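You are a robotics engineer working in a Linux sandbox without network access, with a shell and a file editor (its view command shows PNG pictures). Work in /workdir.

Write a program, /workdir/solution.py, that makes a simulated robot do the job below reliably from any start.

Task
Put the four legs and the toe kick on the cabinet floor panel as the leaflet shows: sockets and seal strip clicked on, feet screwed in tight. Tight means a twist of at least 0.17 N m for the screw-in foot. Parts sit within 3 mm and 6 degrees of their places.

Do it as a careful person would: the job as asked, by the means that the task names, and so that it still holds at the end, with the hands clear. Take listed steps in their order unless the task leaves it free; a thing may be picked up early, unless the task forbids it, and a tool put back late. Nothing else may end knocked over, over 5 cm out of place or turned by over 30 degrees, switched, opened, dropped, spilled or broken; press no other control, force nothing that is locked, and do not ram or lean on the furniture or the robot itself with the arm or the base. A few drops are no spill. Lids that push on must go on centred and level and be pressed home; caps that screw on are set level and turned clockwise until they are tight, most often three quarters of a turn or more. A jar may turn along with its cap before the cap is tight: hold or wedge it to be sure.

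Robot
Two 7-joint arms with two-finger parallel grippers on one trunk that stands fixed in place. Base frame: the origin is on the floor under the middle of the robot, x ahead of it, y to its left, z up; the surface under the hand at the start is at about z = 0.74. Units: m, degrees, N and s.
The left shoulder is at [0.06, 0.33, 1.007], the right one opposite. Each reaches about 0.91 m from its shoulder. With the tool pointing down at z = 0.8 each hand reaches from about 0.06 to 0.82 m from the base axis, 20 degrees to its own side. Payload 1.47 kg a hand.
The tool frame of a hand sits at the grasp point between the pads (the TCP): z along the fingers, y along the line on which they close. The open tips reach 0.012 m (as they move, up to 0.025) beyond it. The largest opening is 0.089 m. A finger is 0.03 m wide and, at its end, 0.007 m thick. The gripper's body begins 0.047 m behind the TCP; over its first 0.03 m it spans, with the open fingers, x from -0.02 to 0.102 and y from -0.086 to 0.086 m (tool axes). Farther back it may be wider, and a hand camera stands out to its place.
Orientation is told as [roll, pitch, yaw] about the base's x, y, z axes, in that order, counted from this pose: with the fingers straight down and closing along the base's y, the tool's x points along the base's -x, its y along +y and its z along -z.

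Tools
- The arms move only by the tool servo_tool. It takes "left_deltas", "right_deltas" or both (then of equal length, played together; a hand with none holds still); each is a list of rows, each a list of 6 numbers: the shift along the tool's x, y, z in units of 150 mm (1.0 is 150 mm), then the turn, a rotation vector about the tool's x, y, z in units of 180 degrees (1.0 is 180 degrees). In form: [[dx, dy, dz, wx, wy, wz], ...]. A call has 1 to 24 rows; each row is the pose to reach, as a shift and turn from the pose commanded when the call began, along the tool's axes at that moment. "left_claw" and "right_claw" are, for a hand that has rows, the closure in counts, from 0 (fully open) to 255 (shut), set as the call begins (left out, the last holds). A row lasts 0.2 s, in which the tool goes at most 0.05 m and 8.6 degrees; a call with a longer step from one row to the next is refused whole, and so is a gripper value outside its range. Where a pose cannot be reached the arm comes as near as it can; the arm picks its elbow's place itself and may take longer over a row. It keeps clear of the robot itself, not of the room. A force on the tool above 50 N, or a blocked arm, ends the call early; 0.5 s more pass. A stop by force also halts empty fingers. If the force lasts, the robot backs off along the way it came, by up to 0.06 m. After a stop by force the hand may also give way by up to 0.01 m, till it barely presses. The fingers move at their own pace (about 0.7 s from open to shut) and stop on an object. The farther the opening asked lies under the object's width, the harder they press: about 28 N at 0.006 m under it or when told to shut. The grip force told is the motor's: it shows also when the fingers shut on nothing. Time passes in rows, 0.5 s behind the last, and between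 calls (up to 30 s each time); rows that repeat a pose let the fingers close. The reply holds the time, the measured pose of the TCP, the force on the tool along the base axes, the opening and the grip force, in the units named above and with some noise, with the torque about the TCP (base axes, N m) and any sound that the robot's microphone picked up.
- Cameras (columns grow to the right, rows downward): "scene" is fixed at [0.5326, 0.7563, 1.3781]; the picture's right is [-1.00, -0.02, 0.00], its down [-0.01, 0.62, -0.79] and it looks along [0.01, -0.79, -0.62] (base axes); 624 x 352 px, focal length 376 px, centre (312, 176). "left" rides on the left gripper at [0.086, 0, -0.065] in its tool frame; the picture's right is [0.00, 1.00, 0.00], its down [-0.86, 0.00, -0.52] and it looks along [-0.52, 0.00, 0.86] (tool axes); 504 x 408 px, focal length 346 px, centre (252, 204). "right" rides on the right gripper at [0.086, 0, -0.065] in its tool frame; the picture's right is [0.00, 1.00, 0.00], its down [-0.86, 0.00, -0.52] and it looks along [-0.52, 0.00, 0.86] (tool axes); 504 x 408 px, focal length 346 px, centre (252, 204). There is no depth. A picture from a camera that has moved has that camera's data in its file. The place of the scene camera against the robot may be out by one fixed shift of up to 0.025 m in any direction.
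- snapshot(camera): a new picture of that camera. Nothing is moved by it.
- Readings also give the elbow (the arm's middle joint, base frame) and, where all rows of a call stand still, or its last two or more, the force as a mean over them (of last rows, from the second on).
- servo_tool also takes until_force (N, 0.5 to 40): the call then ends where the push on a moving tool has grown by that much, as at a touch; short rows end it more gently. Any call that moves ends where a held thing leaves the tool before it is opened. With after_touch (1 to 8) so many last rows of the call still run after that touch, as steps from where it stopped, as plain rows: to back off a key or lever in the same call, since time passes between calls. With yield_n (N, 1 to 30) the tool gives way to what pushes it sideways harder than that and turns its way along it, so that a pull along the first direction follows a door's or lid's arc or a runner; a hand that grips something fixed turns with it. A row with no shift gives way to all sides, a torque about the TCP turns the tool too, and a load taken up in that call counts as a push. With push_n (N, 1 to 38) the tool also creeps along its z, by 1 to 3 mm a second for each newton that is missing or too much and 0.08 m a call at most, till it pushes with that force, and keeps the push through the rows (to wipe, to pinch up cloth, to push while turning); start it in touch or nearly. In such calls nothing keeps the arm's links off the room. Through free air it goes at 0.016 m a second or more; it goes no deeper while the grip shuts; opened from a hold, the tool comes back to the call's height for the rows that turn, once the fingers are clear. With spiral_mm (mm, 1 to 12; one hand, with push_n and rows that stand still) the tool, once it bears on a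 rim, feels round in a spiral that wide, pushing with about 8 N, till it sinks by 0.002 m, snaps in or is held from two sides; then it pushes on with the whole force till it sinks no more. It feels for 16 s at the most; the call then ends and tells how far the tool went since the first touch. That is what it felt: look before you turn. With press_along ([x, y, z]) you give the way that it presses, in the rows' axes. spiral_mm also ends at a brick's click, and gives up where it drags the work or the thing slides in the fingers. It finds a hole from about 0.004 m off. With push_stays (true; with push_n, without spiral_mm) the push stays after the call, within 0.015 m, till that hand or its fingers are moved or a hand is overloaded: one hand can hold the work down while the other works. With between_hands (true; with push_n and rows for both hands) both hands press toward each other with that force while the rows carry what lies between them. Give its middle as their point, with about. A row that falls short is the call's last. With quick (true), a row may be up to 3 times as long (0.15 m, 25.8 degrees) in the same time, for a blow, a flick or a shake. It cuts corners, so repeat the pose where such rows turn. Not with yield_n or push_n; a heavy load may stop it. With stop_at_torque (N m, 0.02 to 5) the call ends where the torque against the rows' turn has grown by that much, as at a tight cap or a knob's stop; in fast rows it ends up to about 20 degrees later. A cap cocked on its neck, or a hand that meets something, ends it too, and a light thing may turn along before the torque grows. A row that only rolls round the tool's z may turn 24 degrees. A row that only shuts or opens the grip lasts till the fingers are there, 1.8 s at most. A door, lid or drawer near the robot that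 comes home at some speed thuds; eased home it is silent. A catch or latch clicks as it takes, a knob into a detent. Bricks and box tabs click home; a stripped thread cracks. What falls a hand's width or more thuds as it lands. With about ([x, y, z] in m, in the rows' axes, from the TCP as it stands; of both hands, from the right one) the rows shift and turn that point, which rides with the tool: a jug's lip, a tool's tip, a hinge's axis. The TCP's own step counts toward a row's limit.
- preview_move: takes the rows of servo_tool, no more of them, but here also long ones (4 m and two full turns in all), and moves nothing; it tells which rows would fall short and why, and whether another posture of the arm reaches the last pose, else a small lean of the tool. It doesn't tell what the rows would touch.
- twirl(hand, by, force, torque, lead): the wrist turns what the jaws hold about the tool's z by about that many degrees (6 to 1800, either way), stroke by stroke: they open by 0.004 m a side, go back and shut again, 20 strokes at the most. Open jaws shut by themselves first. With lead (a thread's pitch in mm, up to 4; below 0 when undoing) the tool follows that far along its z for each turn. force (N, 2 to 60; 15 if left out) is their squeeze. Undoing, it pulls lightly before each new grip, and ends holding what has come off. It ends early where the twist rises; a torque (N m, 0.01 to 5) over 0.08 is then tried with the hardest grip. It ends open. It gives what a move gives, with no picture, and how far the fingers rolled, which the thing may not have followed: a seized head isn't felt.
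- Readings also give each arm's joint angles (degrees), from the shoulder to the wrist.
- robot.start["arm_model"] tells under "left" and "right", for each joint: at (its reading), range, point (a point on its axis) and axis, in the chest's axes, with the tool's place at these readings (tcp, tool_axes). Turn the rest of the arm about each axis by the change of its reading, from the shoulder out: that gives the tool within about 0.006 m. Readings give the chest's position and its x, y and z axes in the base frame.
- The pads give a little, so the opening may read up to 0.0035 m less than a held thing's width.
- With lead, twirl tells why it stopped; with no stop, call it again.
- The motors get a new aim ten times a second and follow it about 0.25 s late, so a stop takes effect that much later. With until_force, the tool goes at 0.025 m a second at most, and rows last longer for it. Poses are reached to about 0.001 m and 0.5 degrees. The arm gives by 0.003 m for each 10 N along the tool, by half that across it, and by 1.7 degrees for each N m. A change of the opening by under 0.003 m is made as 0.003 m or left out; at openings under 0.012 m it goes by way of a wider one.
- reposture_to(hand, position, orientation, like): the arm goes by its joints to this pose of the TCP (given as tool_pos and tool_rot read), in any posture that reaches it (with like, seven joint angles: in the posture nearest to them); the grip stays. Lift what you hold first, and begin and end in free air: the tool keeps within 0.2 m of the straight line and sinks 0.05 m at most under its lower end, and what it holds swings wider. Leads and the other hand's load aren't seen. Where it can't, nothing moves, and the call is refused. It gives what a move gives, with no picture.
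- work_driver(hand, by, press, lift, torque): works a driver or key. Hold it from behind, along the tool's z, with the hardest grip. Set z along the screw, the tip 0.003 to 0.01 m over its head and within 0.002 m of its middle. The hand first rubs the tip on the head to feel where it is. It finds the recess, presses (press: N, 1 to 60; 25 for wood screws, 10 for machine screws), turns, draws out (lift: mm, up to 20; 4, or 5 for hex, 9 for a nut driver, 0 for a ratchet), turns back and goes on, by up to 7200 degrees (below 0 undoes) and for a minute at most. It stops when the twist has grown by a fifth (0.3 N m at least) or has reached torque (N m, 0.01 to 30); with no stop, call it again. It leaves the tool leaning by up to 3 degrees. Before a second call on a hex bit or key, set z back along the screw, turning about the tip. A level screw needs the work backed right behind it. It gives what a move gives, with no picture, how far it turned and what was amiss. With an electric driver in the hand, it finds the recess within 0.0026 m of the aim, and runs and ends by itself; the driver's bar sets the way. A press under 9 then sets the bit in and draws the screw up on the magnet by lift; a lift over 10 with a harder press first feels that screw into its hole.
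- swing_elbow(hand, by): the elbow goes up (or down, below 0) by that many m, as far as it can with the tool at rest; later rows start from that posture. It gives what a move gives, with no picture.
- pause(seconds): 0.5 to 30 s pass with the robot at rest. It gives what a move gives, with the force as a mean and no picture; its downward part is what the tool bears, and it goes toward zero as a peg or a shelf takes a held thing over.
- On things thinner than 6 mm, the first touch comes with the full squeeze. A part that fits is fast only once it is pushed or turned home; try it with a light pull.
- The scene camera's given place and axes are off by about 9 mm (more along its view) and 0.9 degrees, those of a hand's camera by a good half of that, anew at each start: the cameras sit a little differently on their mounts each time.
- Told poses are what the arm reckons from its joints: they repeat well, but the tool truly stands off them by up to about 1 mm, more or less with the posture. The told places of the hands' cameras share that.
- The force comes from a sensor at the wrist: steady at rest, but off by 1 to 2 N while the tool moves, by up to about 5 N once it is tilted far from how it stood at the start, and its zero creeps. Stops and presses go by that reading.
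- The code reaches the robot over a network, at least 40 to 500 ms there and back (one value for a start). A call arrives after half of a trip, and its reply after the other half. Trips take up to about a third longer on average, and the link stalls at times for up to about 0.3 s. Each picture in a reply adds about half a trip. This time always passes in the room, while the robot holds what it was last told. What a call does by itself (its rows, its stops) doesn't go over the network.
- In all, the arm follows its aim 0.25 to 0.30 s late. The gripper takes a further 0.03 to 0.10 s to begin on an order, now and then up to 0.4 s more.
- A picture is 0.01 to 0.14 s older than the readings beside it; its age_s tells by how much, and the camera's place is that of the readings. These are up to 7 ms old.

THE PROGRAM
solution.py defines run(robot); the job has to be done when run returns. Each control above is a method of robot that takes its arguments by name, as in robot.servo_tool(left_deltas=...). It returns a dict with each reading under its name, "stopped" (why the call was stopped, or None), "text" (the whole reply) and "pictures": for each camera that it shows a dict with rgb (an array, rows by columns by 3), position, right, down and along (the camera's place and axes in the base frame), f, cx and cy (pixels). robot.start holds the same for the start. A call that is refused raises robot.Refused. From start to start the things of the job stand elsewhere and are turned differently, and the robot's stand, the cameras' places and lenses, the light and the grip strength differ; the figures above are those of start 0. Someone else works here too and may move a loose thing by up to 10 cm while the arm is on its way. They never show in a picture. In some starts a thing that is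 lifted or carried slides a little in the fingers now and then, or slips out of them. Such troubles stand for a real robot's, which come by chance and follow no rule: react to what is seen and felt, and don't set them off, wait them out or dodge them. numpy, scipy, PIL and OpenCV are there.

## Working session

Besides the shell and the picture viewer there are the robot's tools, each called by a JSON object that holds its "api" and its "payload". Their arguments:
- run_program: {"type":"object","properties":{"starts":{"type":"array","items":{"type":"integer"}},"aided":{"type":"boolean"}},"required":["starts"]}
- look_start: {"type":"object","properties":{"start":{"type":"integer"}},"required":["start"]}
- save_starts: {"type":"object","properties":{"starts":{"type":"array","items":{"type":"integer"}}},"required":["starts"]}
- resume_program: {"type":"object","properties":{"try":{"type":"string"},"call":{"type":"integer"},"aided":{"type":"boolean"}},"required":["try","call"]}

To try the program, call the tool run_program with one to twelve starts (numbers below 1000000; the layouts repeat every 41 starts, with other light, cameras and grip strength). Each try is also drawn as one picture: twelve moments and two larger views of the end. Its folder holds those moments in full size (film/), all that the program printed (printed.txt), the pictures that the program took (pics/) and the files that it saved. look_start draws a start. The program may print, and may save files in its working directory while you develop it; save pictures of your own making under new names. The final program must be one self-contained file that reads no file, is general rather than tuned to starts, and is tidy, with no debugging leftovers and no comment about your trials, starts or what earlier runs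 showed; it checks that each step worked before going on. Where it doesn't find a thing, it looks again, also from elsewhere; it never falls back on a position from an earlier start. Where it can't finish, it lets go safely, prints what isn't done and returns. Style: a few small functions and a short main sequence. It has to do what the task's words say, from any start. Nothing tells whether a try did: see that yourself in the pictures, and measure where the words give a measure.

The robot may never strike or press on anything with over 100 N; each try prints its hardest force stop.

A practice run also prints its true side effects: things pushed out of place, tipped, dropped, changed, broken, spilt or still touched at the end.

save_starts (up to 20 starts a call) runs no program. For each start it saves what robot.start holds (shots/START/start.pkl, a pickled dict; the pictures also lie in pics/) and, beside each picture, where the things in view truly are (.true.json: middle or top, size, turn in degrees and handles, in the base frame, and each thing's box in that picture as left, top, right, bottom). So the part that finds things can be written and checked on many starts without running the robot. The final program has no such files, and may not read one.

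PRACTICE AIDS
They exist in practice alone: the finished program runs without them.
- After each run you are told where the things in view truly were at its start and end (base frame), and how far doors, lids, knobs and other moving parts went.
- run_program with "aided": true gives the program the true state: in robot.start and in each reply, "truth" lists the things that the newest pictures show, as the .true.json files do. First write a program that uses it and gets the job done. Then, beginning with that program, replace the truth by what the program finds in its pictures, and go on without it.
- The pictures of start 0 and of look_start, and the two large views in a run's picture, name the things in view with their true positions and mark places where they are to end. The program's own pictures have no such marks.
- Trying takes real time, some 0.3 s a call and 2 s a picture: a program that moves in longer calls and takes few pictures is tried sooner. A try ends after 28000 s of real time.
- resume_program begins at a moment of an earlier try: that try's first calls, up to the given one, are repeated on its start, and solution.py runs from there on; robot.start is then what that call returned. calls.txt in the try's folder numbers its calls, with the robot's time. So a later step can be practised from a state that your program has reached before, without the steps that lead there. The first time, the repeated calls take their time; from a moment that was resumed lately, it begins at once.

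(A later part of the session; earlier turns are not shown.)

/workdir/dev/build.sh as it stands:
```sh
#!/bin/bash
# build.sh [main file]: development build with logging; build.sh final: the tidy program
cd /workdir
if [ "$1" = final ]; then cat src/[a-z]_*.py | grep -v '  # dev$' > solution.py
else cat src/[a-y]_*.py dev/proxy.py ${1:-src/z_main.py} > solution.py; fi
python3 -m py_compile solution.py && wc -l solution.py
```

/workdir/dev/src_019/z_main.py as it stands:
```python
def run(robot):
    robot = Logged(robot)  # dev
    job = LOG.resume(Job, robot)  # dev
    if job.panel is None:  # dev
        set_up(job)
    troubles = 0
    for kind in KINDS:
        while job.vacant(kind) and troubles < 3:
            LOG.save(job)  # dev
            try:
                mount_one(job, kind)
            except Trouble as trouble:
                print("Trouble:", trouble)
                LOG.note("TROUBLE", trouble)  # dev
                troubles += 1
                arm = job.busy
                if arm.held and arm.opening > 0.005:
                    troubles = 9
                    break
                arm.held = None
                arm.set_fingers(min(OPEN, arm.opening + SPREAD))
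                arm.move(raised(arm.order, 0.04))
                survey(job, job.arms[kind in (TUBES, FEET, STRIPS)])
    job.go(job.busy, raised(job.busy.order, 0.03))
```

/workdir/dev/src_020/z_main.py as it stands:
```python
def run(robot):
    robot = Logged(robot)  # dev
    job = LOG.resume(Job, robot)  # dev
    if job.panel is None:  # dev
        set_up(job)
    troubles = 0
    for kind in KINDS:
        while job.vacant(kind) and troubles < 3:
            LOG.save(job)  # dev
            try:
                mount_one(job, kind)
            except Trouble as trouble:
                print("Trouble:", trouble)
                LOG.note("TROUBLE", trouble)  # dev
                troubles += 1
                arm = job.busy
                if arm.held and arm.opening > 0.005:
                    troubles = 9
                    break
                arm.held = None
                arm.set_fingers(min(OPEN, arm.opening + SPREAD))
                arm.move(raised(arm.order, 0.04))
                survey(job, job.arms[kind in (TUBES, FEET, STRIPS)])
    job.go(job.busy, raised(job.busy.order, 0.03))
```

```bash
cd /workdir; cat src/h_job.py src/i_steps.py
```

```text
# ---------------------------------------------------------------- the state of the work

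class Job:
    """What is known about the work: the panel, the parts on it, and the loose parts."""

    def __init__(self, robot):
        self.arms = [Arm(robot, side) for side in ("left", "right")]
        self.busy = self.arms[0]
        self.panel = self.middle = None
        self.mounted, self.loose, self.tried = [], [], []

    def assembly(self):
        return [Thing(PANEL, self.panel)] + [part.moved(self.panel) for part in self.mounted]

    def things(self):
        return [part.moved(self.panel) for part in self.mounted] + self.loose

    def other(self, arm):
        return self.arms[arm is self.arms[0]]

    def vacant(self, kind):
        return [place for place in kind.places
                if not any(part.kind is kind and distance(part.pose, place) < 0.03 for part in self.mounted)]

    def missing(self, kind):
        return len(self.vacant(kind)) - sum(part.kind is kind for part in self.loose)

    def go(self, arm, goal, opening=None):
        """Take this arm to the goal over everything on the table, after the other has made room."""
        if arm is not self.busy:
            self.park()
            self.busy = arm
        hang = arm.tool[2, 3] - arm.load().heights()[0] if arm.held else 0.0
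        top = max([TABLE + KICKS.stored] + [part.heights()[1] for part in self.things()])
        arm.travel(goal, top + max(hang, 0.025) + 0.03, opening)

    def park(self):
        self.go(self.busy, self.busy.park())
        self.busy.swing_to(self.busy.park())

    def look(self, arm, tool):
        self.go(arm, tool, None if arm.held else OPEN)
        return arm.snap()

    def look_round(self, arm, target, stances):
        side = np.sign(arm.shoulder[1])
        return [self.look(arm, arm.aim(target, reach, wind * side, lean)) for reach, wind, lean in stances]


# ---------------------------------------------------------------- finding out where everything is

PANEL_SPOTS = (0.54, 0.02), (0.44, 0.0), (0.60, 0.12), (0.58, -0.12), (0.42, 0.12), (0.42, -0.12)
CALIBRATION = (0.32, 130, 0), (0.34, 70, 20), (0.24, 20, 45), (0.36, -10, 35), (0.34, -70, 20), (0.30, -130, 0)
OVERVIEW = (0.40, -70, 25), (0.40, 0, 15), (0.40, 70, 15)
BOARDS = {0.31: (SOCKETS, CLIPS, KICKS), -0.31: (TUBES, FEET, STRIPS)}
FARTHER = (0.13, 0.16), (0.13, -0.16), (0.0, 0.50), (0.0, -0.50)


def set_up(job):
    """Let each hand find the panel and calibrate its camera on it."""
    for arm in job.arms:
        arm.swing_to(arm.park())
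    for arm in job.arms:
        for x, y in PANEL_SPOTS:
            panel = find_panel(job.look(arm, arm.aim(np.array([x, y, TABLE]), 0.46, 20.0, 30.0)))
            if panel is not None:
                panel = calibrate(arm, panel, job.look_round(arm, apply(panel, HOLES.mean(0)), CALIBRATION))
            if panel is not None:
                break
        else:
            raise Trouble("the floor panel was not found")
        job.panel, job.middle = panel, panel[:3, 3] - [0.015, 0.0, 0.0]


def overview(job, x, y):
    middle = job.middle + [x, y, 0.0]
    return Map(job.look_round(job.arms[y < 0] if y else job.busy, middle, OVERVIEW), middle, 0.30)


def follow_panel(job, area):
    """Find the panel again; it may have been moved."""
    turns = spun(yaw_of(job.panel) + np.arange(-40, 41, 2), job.panel[2, 3])
    fits = []
    for job.panel in [job.panel] + [frame for _, frame in area.matches(PANEL, turns, 2)]:
        fits.append(fit(job.assembly(), area.views, (0.004, 0.004, 0.001, 0, 0, 2)))
    job.panel = max(fits, key=lambda result: result[1])[0]
    LOG.note("follow", [(desc(f), round(s, 2)) for f, s in fits])  # dev


def search(job, areas):
    """Look through the areas for the parts that are missing, standing at first and then in any attitude."""
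    for kind, area in itertools.product(KINDS, areas):
        if job.missing(kind):
            job.loose += find_standing(kind, area, job.things())[:job.missing(kind)]
    for kind in KINDS[::-1]:
        hints = [job.panel @ raised(place, height) for place in job.vacant(kind) for height in (0.0, kind.entry)]
        for _ in range(job.missing(kind)):
            merit, part = max((stray for area in areas for stray in find_strays(kind, area, job.things(), hints)),
                              key=lambda stray: stray[0], default=(0.0, None))
            LOG.note("stray", kind.name, round(merit, 2), part and desc(part.pose), part and round(tilt_of(part.pose)))  # dev
            if merit < 1.15:
                break
            job.loose.append(part)


def take_stock(job):
    """Find the panel and all loose parts: on their boards, or wherever they have got to."""
    job.loose = []
    areas = [overview(job, 0.0, 0.0)]
    follow_panel(job, areas[0])
    for y, kinds in sorted(BOARDS.items(), key=lambda board: -board[0] * job.busy.shoulder[1]):
        areas.append(overview(job, 0.0, y))
        for kind in filter(job.missing, kinds):
            job.loose += find_standing(kind, areas[-1], job.things())[:job.missing(kind)]
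    turn_with_row([part for part in job.loose if part.kind is TUBES])
    search(job, areas)
    for x, y in FARTHER:
        if any(map(job.missing, KINDS)):
            search(job, [overview(job, x, y)])
    for part in job.loose:
        part.astray |= np.abs(apply(inv(job.panel), part.pose[:3, 3])).max() < 0.16


# ---------------------------------------------------------------- measuring from close by

def measure_loose(job, part, view):
    others = near(job.things(), part.pose) + [BOARD] * (not part.astray)
    slack = (0.002, 0.002, 0.002, 3, 3, 3) if part.astray else (0.003, 0.003, 0.001, 0, 0, 3)
    frame, support = best_fit(part.kind, [part.pose], [view], slack, others)
    LOG.note("loose", part.kind.name, desc(inv(part.pose) @ frame), round(support, 2))  # dev
    LOG.draw(view, [Part(part.kind, frame)], others, "loose %.2f" % support)  # dev
    if support < 0.25 or distance(frame, part.pose) > 0.012:
        raise Trouble(f"the {part.kind.name} is not where it was")
    part.pose = frame


def measure_held(arm, view):
    """Fit a small part in the hand; it may have slid or turned between the fingers."""
    kind, load = arm.held.kind, arm.load()
    slack, axes = (0.002, 0.001, 0.002, 0.5, 2, 0.2 if kind is CLIPS else 10), arm.tool[:3, :3]
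    frame, support = best_fit(kind, [load.pose, raised(load.pose, -0.003)], [view], slack, axes=axes)
    if support < 0.6 or load.astray:
        pivot = arm.tool @ pose(z=fingertip(kind.width) - kind.depth / 2)
        starts = [pivot @ pose(x, 0.0, z, pitch=pitch) @ inv(pivot) @ load.pose for x in (-0.005, 0.0, 0.005)
                  for z in np.arange(-0.008, kind.depth, 0.004) for pitch in range(-16, 17, 8)]
        wide = best_fit(kind, starts, [view], slack, axes=axes)
        LOG.note("held-wide", round(support, 2), round(wide[1], 2), desc(inv(frame) @ wide[0]))  # dev
        if wide[1] > support + 0.05:
            frame, support = wide
    LOG.note("held", kind.name, "in tool", desc(inv(arm.tool) @ frame @ DOWN), "moved", desc(inv(load.pose) @ frame), round(support, 2))  # dev
    LOG.draw(view, [Part(kind, frame)], [], "held %.2f" % support)  # dev
    if support < 0.3:
        raise Trouble(f"the {kind.name} is not seen between the fingers")
    arm.held.pose = inv(arm.tool) @ frame


def measure_slide(arm, view):
    """The ends of a long part in the hand are out of sight; only a clear slide downward is taken from the picture."""
    kind, load = arm.held.kind, arm.load()
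    fits = [fit([load.moved(pose(z=-drop))], [view], (0.0001, 0.0004, 0.001, 0.1, 0.2, 0.1), axes=arm.tool[:3, :3])
            for drop in np.arange(0.0, kind.depth, 0.003)]
    frame, support = max(fits, key=lambda result: result[1])
    LOG.note("held", kind.name, "moved", desc(inv(load.pose) @ frame), round(support, 2), round(fits[0][1], 2))  # dev
    LOG.draw(view, [Part(kind, frame)], [], "held %.2f" % support)  # dev
    if support > 0.7 and load.pose[2, 3] - frame[2, 3] > 0.003:
        arm.held.pose = inv(arm.tool) @ frame


def measure_panel(job, arm, view):
    """Fit the panel with all that is on it; returns its pose as this view has it."""
    others = job.loose + ([arm.load()] if arm.held else [])
    frame, support = fit(job.assembly(), [view], (0.003, 0.003, 0.001, 0.1, 0.1, 1), others)
    if support < 0.55:
        wide = fit(job.assembly(), [view], (0.01, 0.01, 0.001, 0.1, 0.1, 3), others, reaches=(20, 14, 8, 5, 3, 2, 2))
        LOG.note("wide", round(support, 2), round(wide[1], 2))  # dev
        frame, support = max((frame, support), wide, key=lambda result: result[1])
    LOG.note("panel", desc(frame), round(support, 2))  # dev
    LOG.draw(view, [Thing(PANEL, frame)] + [part.moved(frame) for part in job.mounted], others, "panel %.2f" % support)  # dev
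    if support < 0.4:
        raise Trouble("the panel is not where it was")
    job.panel = pose(*frame[:3, 3], yaw_of(frame))
    return frame


def measure_goal(job, arm, view, kind, place):
    """Where a part has to go, from the panel and from the part that takes it."""
    panel = measure_panel(job, arm, view)
    goal = pose(*(panel @ place)[:3, 3], yaw_of(panel @ place))
    mate = {TUBES: SOCKETS, CLIPS: TUBES, FEET: TUBES, STRIPS: KICKS}.get(kind)
    parts = [part.moved(panel) for part in job.mounted]
    for part in parts:
        if part.kind is mate and np.linalg.norm((part.pose - goal)[:2, 3]) < 0.02:
            others = near(parts + job.loose, part.pose) + ([arm.load()] if arm.held else [])
            frame, support = fit([part], [view], (0.001, 0.001, 0.0003, 0, 0, 0.5), others, reaches=(3, 2, 2))
            LOG.note("mate", desc(inv(part.pose) @ frame), round(support, 2))  # dev
            frame = frame if support > 0.4 else part.pose
            goal = pose(*frame[:2, 3], goal[2, 3], yaw_of(goal) + wrap(yaw_of(frame) - yaw_of(goal), 90.0))
    return goal


def measure_placed(job, view, part, goal):
    """Fit a part that should be at its goal; it may be where it was let go, but no deeper than the goal."""
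    others = [thing for thing in job.things() if distance(thing.pose, part.pose) > 1e-6]
    starts = [goal, raised(part.pose, max(0.0, goal[2, 3] - part.pose[2, 3]))]
    frame, support = best_fit(part.kind, starts, [view], (0.002, 0.002, 0.001, 0.5, 0.5, 3), others,
                              likes=part.kind is not TUBES)
    LOG.note("check", part.kind.name, desc(inv(goal) @ frame), round(support, 2))  # dev
    LOG.draw(view, [Part(part.kind, frame)], others, "check %.2f" % support)  # dev
    if support < 0.3 or tilt_of(frame) > 6.0:
        raise Trouble(f"the {part.kind.name} is not seen in its place")
    part.pose = frame


# ---------------------------------------------------------------- handling the parts

def grasp(job, arm, part, hold, width):
    """Come down round a loose part and shut the fingers on it."""
    tool = part.pose @ hold
    job.tried.append(tool)
    tips = apply(tool, [0.0, 0.0, fingertip(width)])
    job.go(arm, lifted(tool, part.heights()[1] - tips[2] + 0.01), width + SPREAD)
    if arm.move(tool, step=0.005, until_force=6):
        if distance(arm.tool, tool) > 0.007:
            raise Trouble(f"the fingers met something on the way down to the {part.kind.name}")
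        tool = lifted(arm.tool, fingertip(width) - fingertip(width + SPREAD) + 0.001)
    arm.move(tool)
    shut_on(arm, part, width)
    job.loose.remove(part)


def shut_on(arm, part, width):
    arm.set_fingers(0.0)
    if abs(arm.opening - width) > 0.005:
        raise Trouble(f"the fingers shut to {arm.opening:.3f} m on the {part.kind.name}")
    arm.held, arm.gripped, arm.origin = part.moved(inv(arm.tool)), arm.opening, arm.tool
    if not part.astray:
        arm.held.pose[1, 3] = 0.0


def pick(job, arm, part, hold, width):
    measure_loose(job, part, job.look(arm, arm.sight(part, part.pose @ hold)))
    grasp(job, arm, part, hold, width)
    if arm.move(arm.within_reach(raised(arm.order, 0.025)), step=0.005, until_force=40):
        raise Trouble(f"the {part.kind.name} is stuck")


def release(job, arm):
    part, arm.held = arm.load(), None
    job.loose.append(part)
    arm.set_fingers(arm.opening + SPREAD)
    arm.move(arm.within_reach(lifted(arm.order, part.kind.depth + 0.008)), step=0.01)
    return part


def gap(arm, goal):
    """How far the held part is above its goal."""
    return arm.load().pose[2, 3] - goal[2, 3]


def lead_in(arm, goal):
    """Lower the held part into its mate; where it catches, turn it a little under a light push."""
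    kind = arm.held.kind
    tool = goal @ inv(arm.held.pose)
    arm.move(raised(tool, kind.entry + 0.004), step=0.015)
    arm.move(raised(tool, kind.entry + 0.002))
    arm.move(raised(tool, kind.inside - 0.003), step=0.0015, until_force=min(3.0, kind.probe))
    LOG.note("off", desc(inv(goal) @ arm.load().pose))  # dev
    for turn in (0.0, 0.0, kind.play, -2 * kind.play):
        if gap(arm, goal) < kind.inside:
            break
        arm.bear(kind.probe, tool)
        if turn:
            arm.turn(goal[:3, 3], turn, kind.play / 6, stop_at_torque=0.2)
        LOG.note("off", desc(inv(goal) @ arm.load().pose))  # dev
    return gap(arm, goal) < kind.inside


def push_home(arm, goal):
    """Push the held part down, step by step, till it clicks or is at its place."""
    least, most = arm.held.kind.push
    if gap(arm, goal) > 0.008:
        arm.move(raised(arm.order, 0.002 - gap(arm, goal)), step=0.004, until_force=6)
    for _ in range(16):
        if arm.clicked or arm.force[2] > most or gap(arm, goal) < (0.003 if arm.force[2] > least else -0.008):
            break
        arm.bear(arm.force[2] + (3.0 if least < 8 else 6.0), goal @ inv(arm.held.pose))
    LOG.note("off", desc(inv(goal) @ arm.load().pose), "F %.0f" % arm.force[2])  # dev
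    arm.relax()


def feel_in(arm, goal, radius):
    """Try to get the held part in at its goal, and then round about that."""
    kind = arm.held.kind
    arm.move(raised(goal @ inv(arm.held.pose), kind.entry + 0.025))
    if arm.move(raised(arm.order, -0.018), step=0.005, until_force=8):
        return False
    arm.clicked = False
    for x, y in [(0.0, 0.0), *circle(np.full(6, radius))]:
        if lead_in(arm, goal @ pose(x, y)):
            return True
        arm.move(raised(arm.tool, 0.006), step=0.005)
    return False


def seat(job, arm, place, hold):
    """Put the held part in its place; where it does not go in, look again.  Returns the place as it was turned."""
    kind = arm.held.kind
    for radius in (0.002, 0.0012, 0.003, 0.002):
        view = job.look(arm, drawn_back(job.panel @ place @ hold))
        (measure_slide if kind.long else measure_held)(arm, view)
        place = min(turned_places(kind, place), key=lambda turned: angle_between(job.panel @ turned, arm.load().pose))
        goal = measure_goal(job, arm, view, kind, place)
        if feel_in(arm, goal, radius):
            push_home(arm, goal)
            return place
        if kind is SOCKETS:
            place = turn_pegs(job, arm, place)
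        hold = inv(arm.held.pose)
    raise Trouble(f"the {kind.name} does not go in")


def turn_pegs(job, arm, place):
    """A socket's pegs are hidden under its square plate: take them to stand the other way, if the arm can."""
    held = arm.held.pose @ pose(yaw=90.0)
    cost, turned = putting(job, arm, SOCKETS, place, inv(held))
    if cost == np.inf:
        return place
    arm.held.pose = held
    return turned


def press(arm, part, hold):
    """Press on the top of a part with the fingertips."""
    tool = raised(part.pose @ hold, part.kind.depth)
    arm.move(raised(tool, 0.01), opening=max(part.kind.width - 0.014, 0.0))
    arm.move(raised(tool, -0.004), step=0.002, until_force=4)
    for _ in range(12):
        if not arm.clicked and arm.force[2] < part.kind.push[1] + 2:
            arm.bear(arm.force[2] + 6.0, tool)
    arm.move(raised(tool, 0.02), step=0.005)


def mend(job, arm, part, hold, goal):
    """Take hold of a part that does not sit well, ease it over to its goal and push it home."""
    grasp(job, arm, part, hold, part.kind.width)
    arm.move(raised(arm.order, 0.002), step=0.001)
    arm.move(raised(goal @ inv(arm.held.pose), gap(arm, goal)), step=0.001)
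    push_home(arm, goal)
    part = release(job, arm)
    if part.kind.push[0] > 8 and not arm.clicked:
        press(arm, part, hold)
    return part


def sits_well(part, goal, leeway):
    off = inv(goal) @ part.pose
    straight = part.kind.symmetry < 180 or abs(yaw_of(off)) < 2.5
    return straight and np.hypot(*off[:2, 3]) < leeway and -0.004 < off[2, 3] < 0.0025


def settle(job, arm, part, place, hold):
    """Look at a part that was just let go, and mend its seat till it is right."""
    kind = part.kind
    for leeway, nudge in (kind.leeway, 0.0), (kind.leeway, 0.0015), (0.0025, -0.0015), (0.003, None):
        view = job.look(arm, arm.sight(part, job.panel @ place @ hold))
        goal = measure_goal(job, arm, view, kind, place)
        measure_placed(job, view, part, goal)
        if arm.clicked:
            goal = job.panel @ place
        unfastened = kind.clicks and not arm.clicked
        if sits_well(part, goal, leeway) and not unfastened:
            job.loose.remove(part)
            job.mounted.append(Part(kind, place if kind in (SOCKETS, TUBES) else inv(job.panel) @ part.pose))
            return job.mounted[-1]
        LOG.note("MEND", kind.name, arm.clicked, desc(inv(goal) @ part.pose))  # dev
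        if nudge is not None:
            part = mend(job, arm, part, hold, goal @ pose(nudge * unfastened))
    raise Trouble(f"the {kind.name} does not sit right in its place")
```

```bash
cd /workdir; cat src/j_hand.py src/k_screw.py src/z_main.py; cat dev/proxy.py dev/resume.sh dev/lg.sh
```

```text
# ---------------------------------------------------------------- righting a fallen part between the two hands

BODY = Shape([Prism(rectangle(0.122, 0.150, 0.041), -0.100, -0.047), Prism(circle(np.full(12, 0.05)), -0.200, -0.077)])
MEETING = [pose(x, 0.0, 1.08, pitch=pitch) for pitch in (0, -25, 25, -50) for x in (0.45, 0.38)]


def handle_holds(part):
    """The holds from above on the handles of a fallen part."""
    kind = part.kind
    for handle, turn, lean in itertools.product(kind.handles, (0, 180), (0, 15, -15)):
        frame = part.pose @ handle
        x, y, z = frame[:3, 1]
        level = pose(*frame[:3, 3], np.degrees(np.arctan2(-x, y)), roll=np.degrees(np.arcsin(np.clip(z, -1.0, 1.0))))
        yield inv(part.pose) @ level @ hand_pose([0.0, 0.0, 0.0], turn, lean) @ pose(z=0.008 - fingertip(kind.handle_width))


def hands_gap(kind, giving, taking_hold):
    """The least room between the hand that gives a part and the hand that takes it."""
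    hands = [fingers(hold, width + SPREAD / 2) + [Thing(BODY, hold)]
             for hold, width in ((giving, kind.handle_width), (taking_hold, kind.width))]
    return min(thing.gap(np.vstack([apply(piece.pose, prism.rims[::3, :3]) for piece in other for prism in piece.shape.prisms]))
               for hand, other in (hands, hands[::-1]) for thing in hand)


def handover_ways(job, part):
    """The ways in which one hand lifts the part by a handle and the other takes it by its top."""
    kind, lifts = part.kind, {}
    for arm in job.arms:
        options = [(taking(job, job.other(arm), part, hold, kind.handle_width), hold) for hold in handle_holds(part)]
        lifts[arm] = sorted((option for option in options if option[0] < np.inf), key=lambda option: option[0])[:6]

    def sources(arm, hold):
        for cost, giving in lifts[arm]:
            room = hands_gap(kind, giving, hold)
            if room > 0.002:
                yield cost + 0.01 / room, giving

    return possible_ways(job, kind, sources)


def meeting_poses(left, right):
    """Poses for a part at which the hands with these holds come to it alike, each from its own side."""
    across = unit(right[:3, 2] - left[:3, 2])
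    up = 0.2 * left[:3, 0] - right[:3, 2] - left[:3, 2]
    ahead = unit(np.cross(across, up))
    frame = pose(*(left[:3, 3] + right[:3, 3]) / 2)
    frame[:3, :3] = np.column_stack([ahead, across, np.cross(ahead, across)])
    return [spot @ inv(frame) for spot in MEETING]


def meet(job, giver, taker, hold):
    """Bring the giver's part before the taker's open hand."""
    giving = inv(giver.held.pose)
    for frame in meeting_poses(*((giving, hold) if giver.side == "left" else (hold, giving))):
        try:
            giver.swing_to(frame @ giving)
            taker.swing_to(frame @ hold @ pose(z=-0.09))
            return
        except Trouble:
            if not giver.held:
                raise
    raise Trouble("the hands cannot meet")


def hand_over(job, part, way):
    kind, taker, giver = part.kind, way.arm, job.other(way.arm)
    pick(job, giver, part, way.source, kind.handle_width)
    job.go(giver, hand_pose([0.42, 0.3 * giver.shoulder[1], 1.08], yaw_of(giver.order @ DOWN)))
    taker.set_fingers(kind.width + SPREAD)
    try:
        meet(job, giver, taker, way.hold)
        tool = giver.load().pose @ way.hold
        taker.move(tool @ pose(z=-0.04), step=0.02)
        if taker.move(tool, step=0.005, until_force=5) or distance(taker.tool, tool) > 0.004:
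            raise Trouble(f"the second hand does not get to the {kind.name}")
        shut_on(taker, giver.load(), kind.width)
        giver.held, job.busy = None, taker
        taker.origin = job.panel @ pose(z=-kind.shape.corners[:, 2].min()) @ grip(kind, 0.0, 0.0)
    finally:
        leaving = job.other(job.busy)
        leaving.set_fingers(leaving.opening + SPREAD)
        leaving.move(leaving.order @ pose(z=-0.08), step=0.01)
        leaving.swing_to(leaving.park())
        job.busy.swing_to(hand_pose([0.42, 0.3 * job.busy.shoulder[1], 1.08], 180.0))


# ---------------------------------------------------------------- screwing the feet in

PITCH = 0.005
TIGHT = 0.25
SCREWED_IN = 0.101


def screw_stance(job, foot):
    """The arm and the lean that allow the widest strokes, and how far these go to each side."""
    options = []
    for arm, lean in itertools.product(job.arms, LEANS):
        easy = arm.easy_yaw(foot[:3, 3])
        span = 0
        while span < 120 and arm.stretch(pose(*foot[:3, 3]) @ grip(FEET, easy + span + 20, lean)) < STRETCH - 0.008:
            span += 4
        options.append((span - 6 * lean + 10 * (arm is job.busy) - 500 * (span < 30), arm, lean, max(span, 10)))
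    return max(options, key=lambda option: option[0])[1:]


def stroke(arm, top, hold, angle):
    """Grip the foot and turn it clockwise; returns how far it sank and whether it is tight."""
    arm.move(top @ hold)
    arm.move(top @ hold)
    arm.set_fingers(0.0)
    if abs(arm.opening - FEET.width) > 0.005:
        raise Trouble(f"the fingers shut to {arm.opening:.3f} m on the foot")
    start = arm.tool
    if arm.turn(top[:3, 3], -angle, 8.0, PITCH * angle / 360, stop_at_torque=0.12):
        for _ in range(10):
            if arm.torque[2] <= TIGHT:
                arm.turn(top[:3, 3], -3.0, 1.0)
    result = start[2, 3] - arm.tool[2, 3] - 0.0003 * arm.force[2], arm.torque[2] > TIGHT
    arm.set_fingers(FEET.width + SPREAD)
    return result


def tighten(job, foot):
    """Screw the foot in, stroke by stroke, and see that it is down on its tube."""
    arm, lean, span = screw_stance(job, job.panel @ foot.pose)
    LOG.note("----- screw", arm.side, lean, span)  # dev
    spot = (job.panel @ foot.pose)[:3, 3]
    hold = grip(FEET, arm.easy_yaw(spot) + span, lean)
    view = job.look(arm, drawn_back(pose(*spot) @ hold))
    top = pose(*(measure_panel(job, arm, view) @ foot.pose)[:3, 3])
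    arm.move(raised(top @ hold, 0.025), opening=FEET.width + SPREAD)
    for _ in range(900 // span + 1):
        sunk, tight = stroke(arm, top, hold, 2 * span)
        top, foot.pose = raised(top, -sunk), raised(foot.pose, -sunk)
        if tight:
            break
    else:
        raise Trouble("the foot does not get tight")
    arm.move(arm.within_reach(raised(arm.order, 0.025)))
    LOG.note("top", desc(inv(job.panel) @ top))  # dev
    foot.pose = pose(*foot.pose[:2, 3], SCREWED_IN, yaw_of(foot.pose))
    view = job.look(arm, drawn_back(arm.order))
    goal = measure_goal(job, arm, view, FEET, pose(*foot.pose[:3, 3]))
    seen = foot.moved(job.panel)
    measure_placed(job, view, seen, goal)
    foot.pose = inv(job.panel) @ seen.pose
    if not sits_well(seen, goal, FEET.leeway):
        raise Trouble("the foot is not down on its tube")


# ---------------------------------------------------------------- the job

ATTEMPTS = 6


def mount(job, kind):
    """Bring one part of this kind to its place, one that has gone astray first; returns it."""
    parts = [part for part in job.loose if part.kind is kind]
    strays = [part for part in parts if part.astray][:1]
    ways = possible_ways(job, kind, lambda arm, hold: [(taking(job, arm, part, hold, kind.width), part)
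                                                       for part in strays or parts])
    if ways:
        way = ways[0]
        LOG.note("=====", kind.name, way.arm.side, "cost %.1f" % way.cost, desc(way.source.pose), "->", desc(way.place), "lean", round(tilt_of(way.hold @ DOWN)))  # dev
        pick(job, way.arm, way.source, way.hold, kind.width)
    elif strays and (ways := handover_ways(job, strays[0])):
        way = ways[-1]
        LOG.note("===== handover", kind.name, way.arm.side, "cost %.1f" % way.cost, desc(strays[0].pose), desc(way.source), desc(way.hold))  # dev
        hand_over(job, strays[0], way)
    else:
        raise Trouble(f"no {kind.name} is found that can be taken")
    place = seat(job, way.arm, way.place, way.hold)
    hold = inv(way.arm.held.pose)
    return settle(job, way.arm, release(job, way.arm), place, hold)


def free_hand(job):
    """Put down what the working hand holds, open it and lift it clear."""
    arm = job.busy
    if arm.held:
        job.go(arm, raised(arm.origin, 0.06))
        arm.move(raised(arm.origin, -0.002), step=0.004, until_force=5)
        release(job, arm)
    else:
        arm.set_fingers(arm.opening + SPREAD)
        arm.move(arm.within_reach(lifted(arm.order, 0.04)), step=0.01)


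def persist(job, step, subject):
    """Do a step; after trouble, free the hand, look where everything is, and try again."""
    for attempt in range(ATTEMPTS):
        try:
            if attempt:
                free_hand(job)
                take_stock(job)
            return step(job, subject)
        except Trouble as trouble:
            LOG.note("TROUBLE", trouble)  # dev
            if attempt == ATTEMPTS - 1:
                raise
            print(f"Trying again: {trouble}.")


def run(robot):
    robot = Logged(robot)  # dev
    job = Job(robot)
    LOG.resume(job)  # dev
    try:
        set_up(job)
        take_stock(job)
        for kind in KINDS:
            while job.vacant(kind):
                LOG.save(job)  # dev
                part = persist(job, mount, kind)
                if kind is FEET:
                    persist(job, tighten, part)
        print("All parts are in their places.")
    except Trouble as trouble:
        print(f"Giving up: {trouble}.")
        for kind in filter(job.vacant, KINDS):
            print(f"Not done: {len(job.vacant(kind))} x {kind.name}.")
    for step in free_hand, Job.park:
        with contextlib.suppress(Trouble):
            step(job)

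# ---------------------------------------------------------------- dev logging
class Logged:
    KEYS = ('tool_pos', 'tool_rot', 'contact_force', 'ft_torque', 'grip_width', 'joint angles')
    def __init__(self, robot):
        self._r = robot; self.start = robot.start; self.Refused = robot.Refused
        self.n = 0; self.f = open('log.txt', 'w')
        global LOG
        LOG = self
    def note(self, *a):
        with np.printoptions(precision=4, suppress=True, linewidth=250):
            print('#', *a, file=self.f, flush=True)
    def save(self, job):
        import pickle
        st = dict(panel=job.panel, middle=job.middle, busy=job.arms.index(job.busy), mounts=[a.mount for a in job.arms], whites=[a.white for a in job.arms],
                  mounted=[(KINDS.index(p.kind), p.pose) for p in job.mounted], loose=[(KINDS.index(p.kind), p.pose, p.astray) for p in job.loose])
        pickle.dump(st, open(f'state_{self.n}.pkl', 'wb')); self.note('STATE', self.n)
    def resume(self, job):
        import pickle
        if 'RESUME' in globals():
            self.n, blob = RESUME; st = pickle.loads(blob)
            job.panel = st['panel']; job.middle = st['middle']; job.busy = job.arms[st['busy']]
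            for a, m, w in zip(job.arms, st['mounts'], st['whites']): a.mount = m; a.white = w
            job.mounted = [Part(KINDS[k], f) for k, f in st['mounted']]; job.loose = [Part(KINDS[k], f, a) for k, f, a in st['loose']]
            g = globals(); real = g['take_stock']
            g['set_up'] = lambda job: None
            g['take_stock'] = lambda job: g.__setitem__('take_stock', real)
    def draw(self, v, things, others=(), txt=''):
        im = (255 * (v.rgb / 255) ** 0.6).astype(np.uint8)
        e = np.vstack([t.edges(v.eye) for t in things]); e = e[v.shows(e[:, :3], (*things, *others))]
        px = v.project(e[:, :3])
        c = (px.max(0) + px.min(0)) / 2 if len(px) else np.array([252, 204]); h = max(np.ptp(px, axis=0).max() / 2 + 25, 50) if len(px) else 250
        S = 400; k = S / (2 * h); A = np.array([[k, 0, S / 2 - k * c[0]], [0, k, S / 2 - k * c[1]]])
        out = cv2.warpAffine(im, A, (S, S), flags=cv2.INTER_CUBIC)
        for p in px @ A[:, :2].T + A[:, 2]: cv2.circle(out, (int(round(p[0] * 8)), int(round(p[1] * 8))), 7, (255, 0, 0), -1, cv2.LINE_AA, 3)
        cv2.putText(out, f'{self.n} {txt}', (3, 14), 0, 0.5, (255, 255, 0), 1, cv2.LINE_AA)
        self.k = self.__dict__.get('k', 0) + 1
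        cv2.imwrite(f'fit_{self.n:04d}_{self.k:03d}_{txt.split()[0]}.jpg', out[..., ::-1])
    def __getattr__(self, name):
        fn = getattr(self._r, name)
        def call(**kw):
            try:
                r = fn(**kw)
            except Exception as e:
                self.note('REFUSED', name, e); raise
            self.n += 1
            args = ','.join(f"{k}={len(v) if k.endswith('deltas') else (np.round(v, 3).tolist() if isinstance(v, (list, float)) else v)}" for k, v in kw.items())
            s = f"{self.n} {name} {args}"
            sides = [h for h in ('left', 'right') if h + '_deltas' in kw or kw.get('hand') == h] or (['left', 'right'] if name == 'pause' else [])
            if 't' in r:
                s += f" t={r['t']}"
                for h in sides:
                    s += ' | ' + ' '.join(str(r.get(h + '_' + k)).replace(' ', '') for k in self.KEYS)
            extra = [l for l in r['text'].split('\n') if not l.startswith(('t:', 'left_', 'right_', 'chest', 'taken')) and 'joints allow' not in l]
            if extra: s += ' >> ' + ' / '.join(extra)
            s = s.replace('the force on the tool changed by as much as was asked', 'TOUCH').replace("the commanded pose now lies on the row's line, as far along as the tool got", 'cmd=line').replace('the commanded pose is now the measured one', 'cmd=meas').replace('it sank and bears again, or is held from two sides', 'SANK').replace(' (left hand)', '').replace(' (right hand)', '').replace('stopped in row', 'row')
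            s = s.replace("the commanded pose now lies on the row's line, as far along as the tool got", 'cmd=line').replace('the commanded pose now lies on the rows line, as far along as the tool got', 'cmd=line')
            print(s, file=self.f, flush=True)
            return r
        return call


def desc(T):
    e = Rotation.from_matrix(T[:3, :3]).as_euler('xyz', degrees=True)
    return '[%.1f %.1f %.1f | %.1f %.1f %.1f]' % (*1000 * T[:3, 3], *e)


#!/bin/bash
# resume.sh rundir n [main]: build a development program that goes on from a saved state
cd /workdir; dev/build.sh $3
python3 -c "
import sys
print('RESUME = (%s, %r)' % ('$2', open('runs/$1/state_$2.pkl','rb').read()))" >> solution.py
#!/bin/bash
# lg.sh run [from [to]]
d=$(ls -d /workdir/runs/$1* | head -1)
awk -v a=${2:-0} -v b=${3:-100000} '/^[0-9]/{n=$1} n>=a && n<=b' $d/log.txt | grep -v "^[0-9]* snapshot" | sed "s/servo_tool //; s/_deltas//; s/'//g; s/left/L/g; s/right/R/g" | if [ -z "$J" ]; then sed -E 's/ \[[-0-9.]+(,[-0-9.]+){6}\]//g'; else cat; fi | cut -c1-${W:-330}
```

```bash
cd /workdir; dev/build.sh; cp -r src dev/src_022
```

```text
1578 solution.py
```

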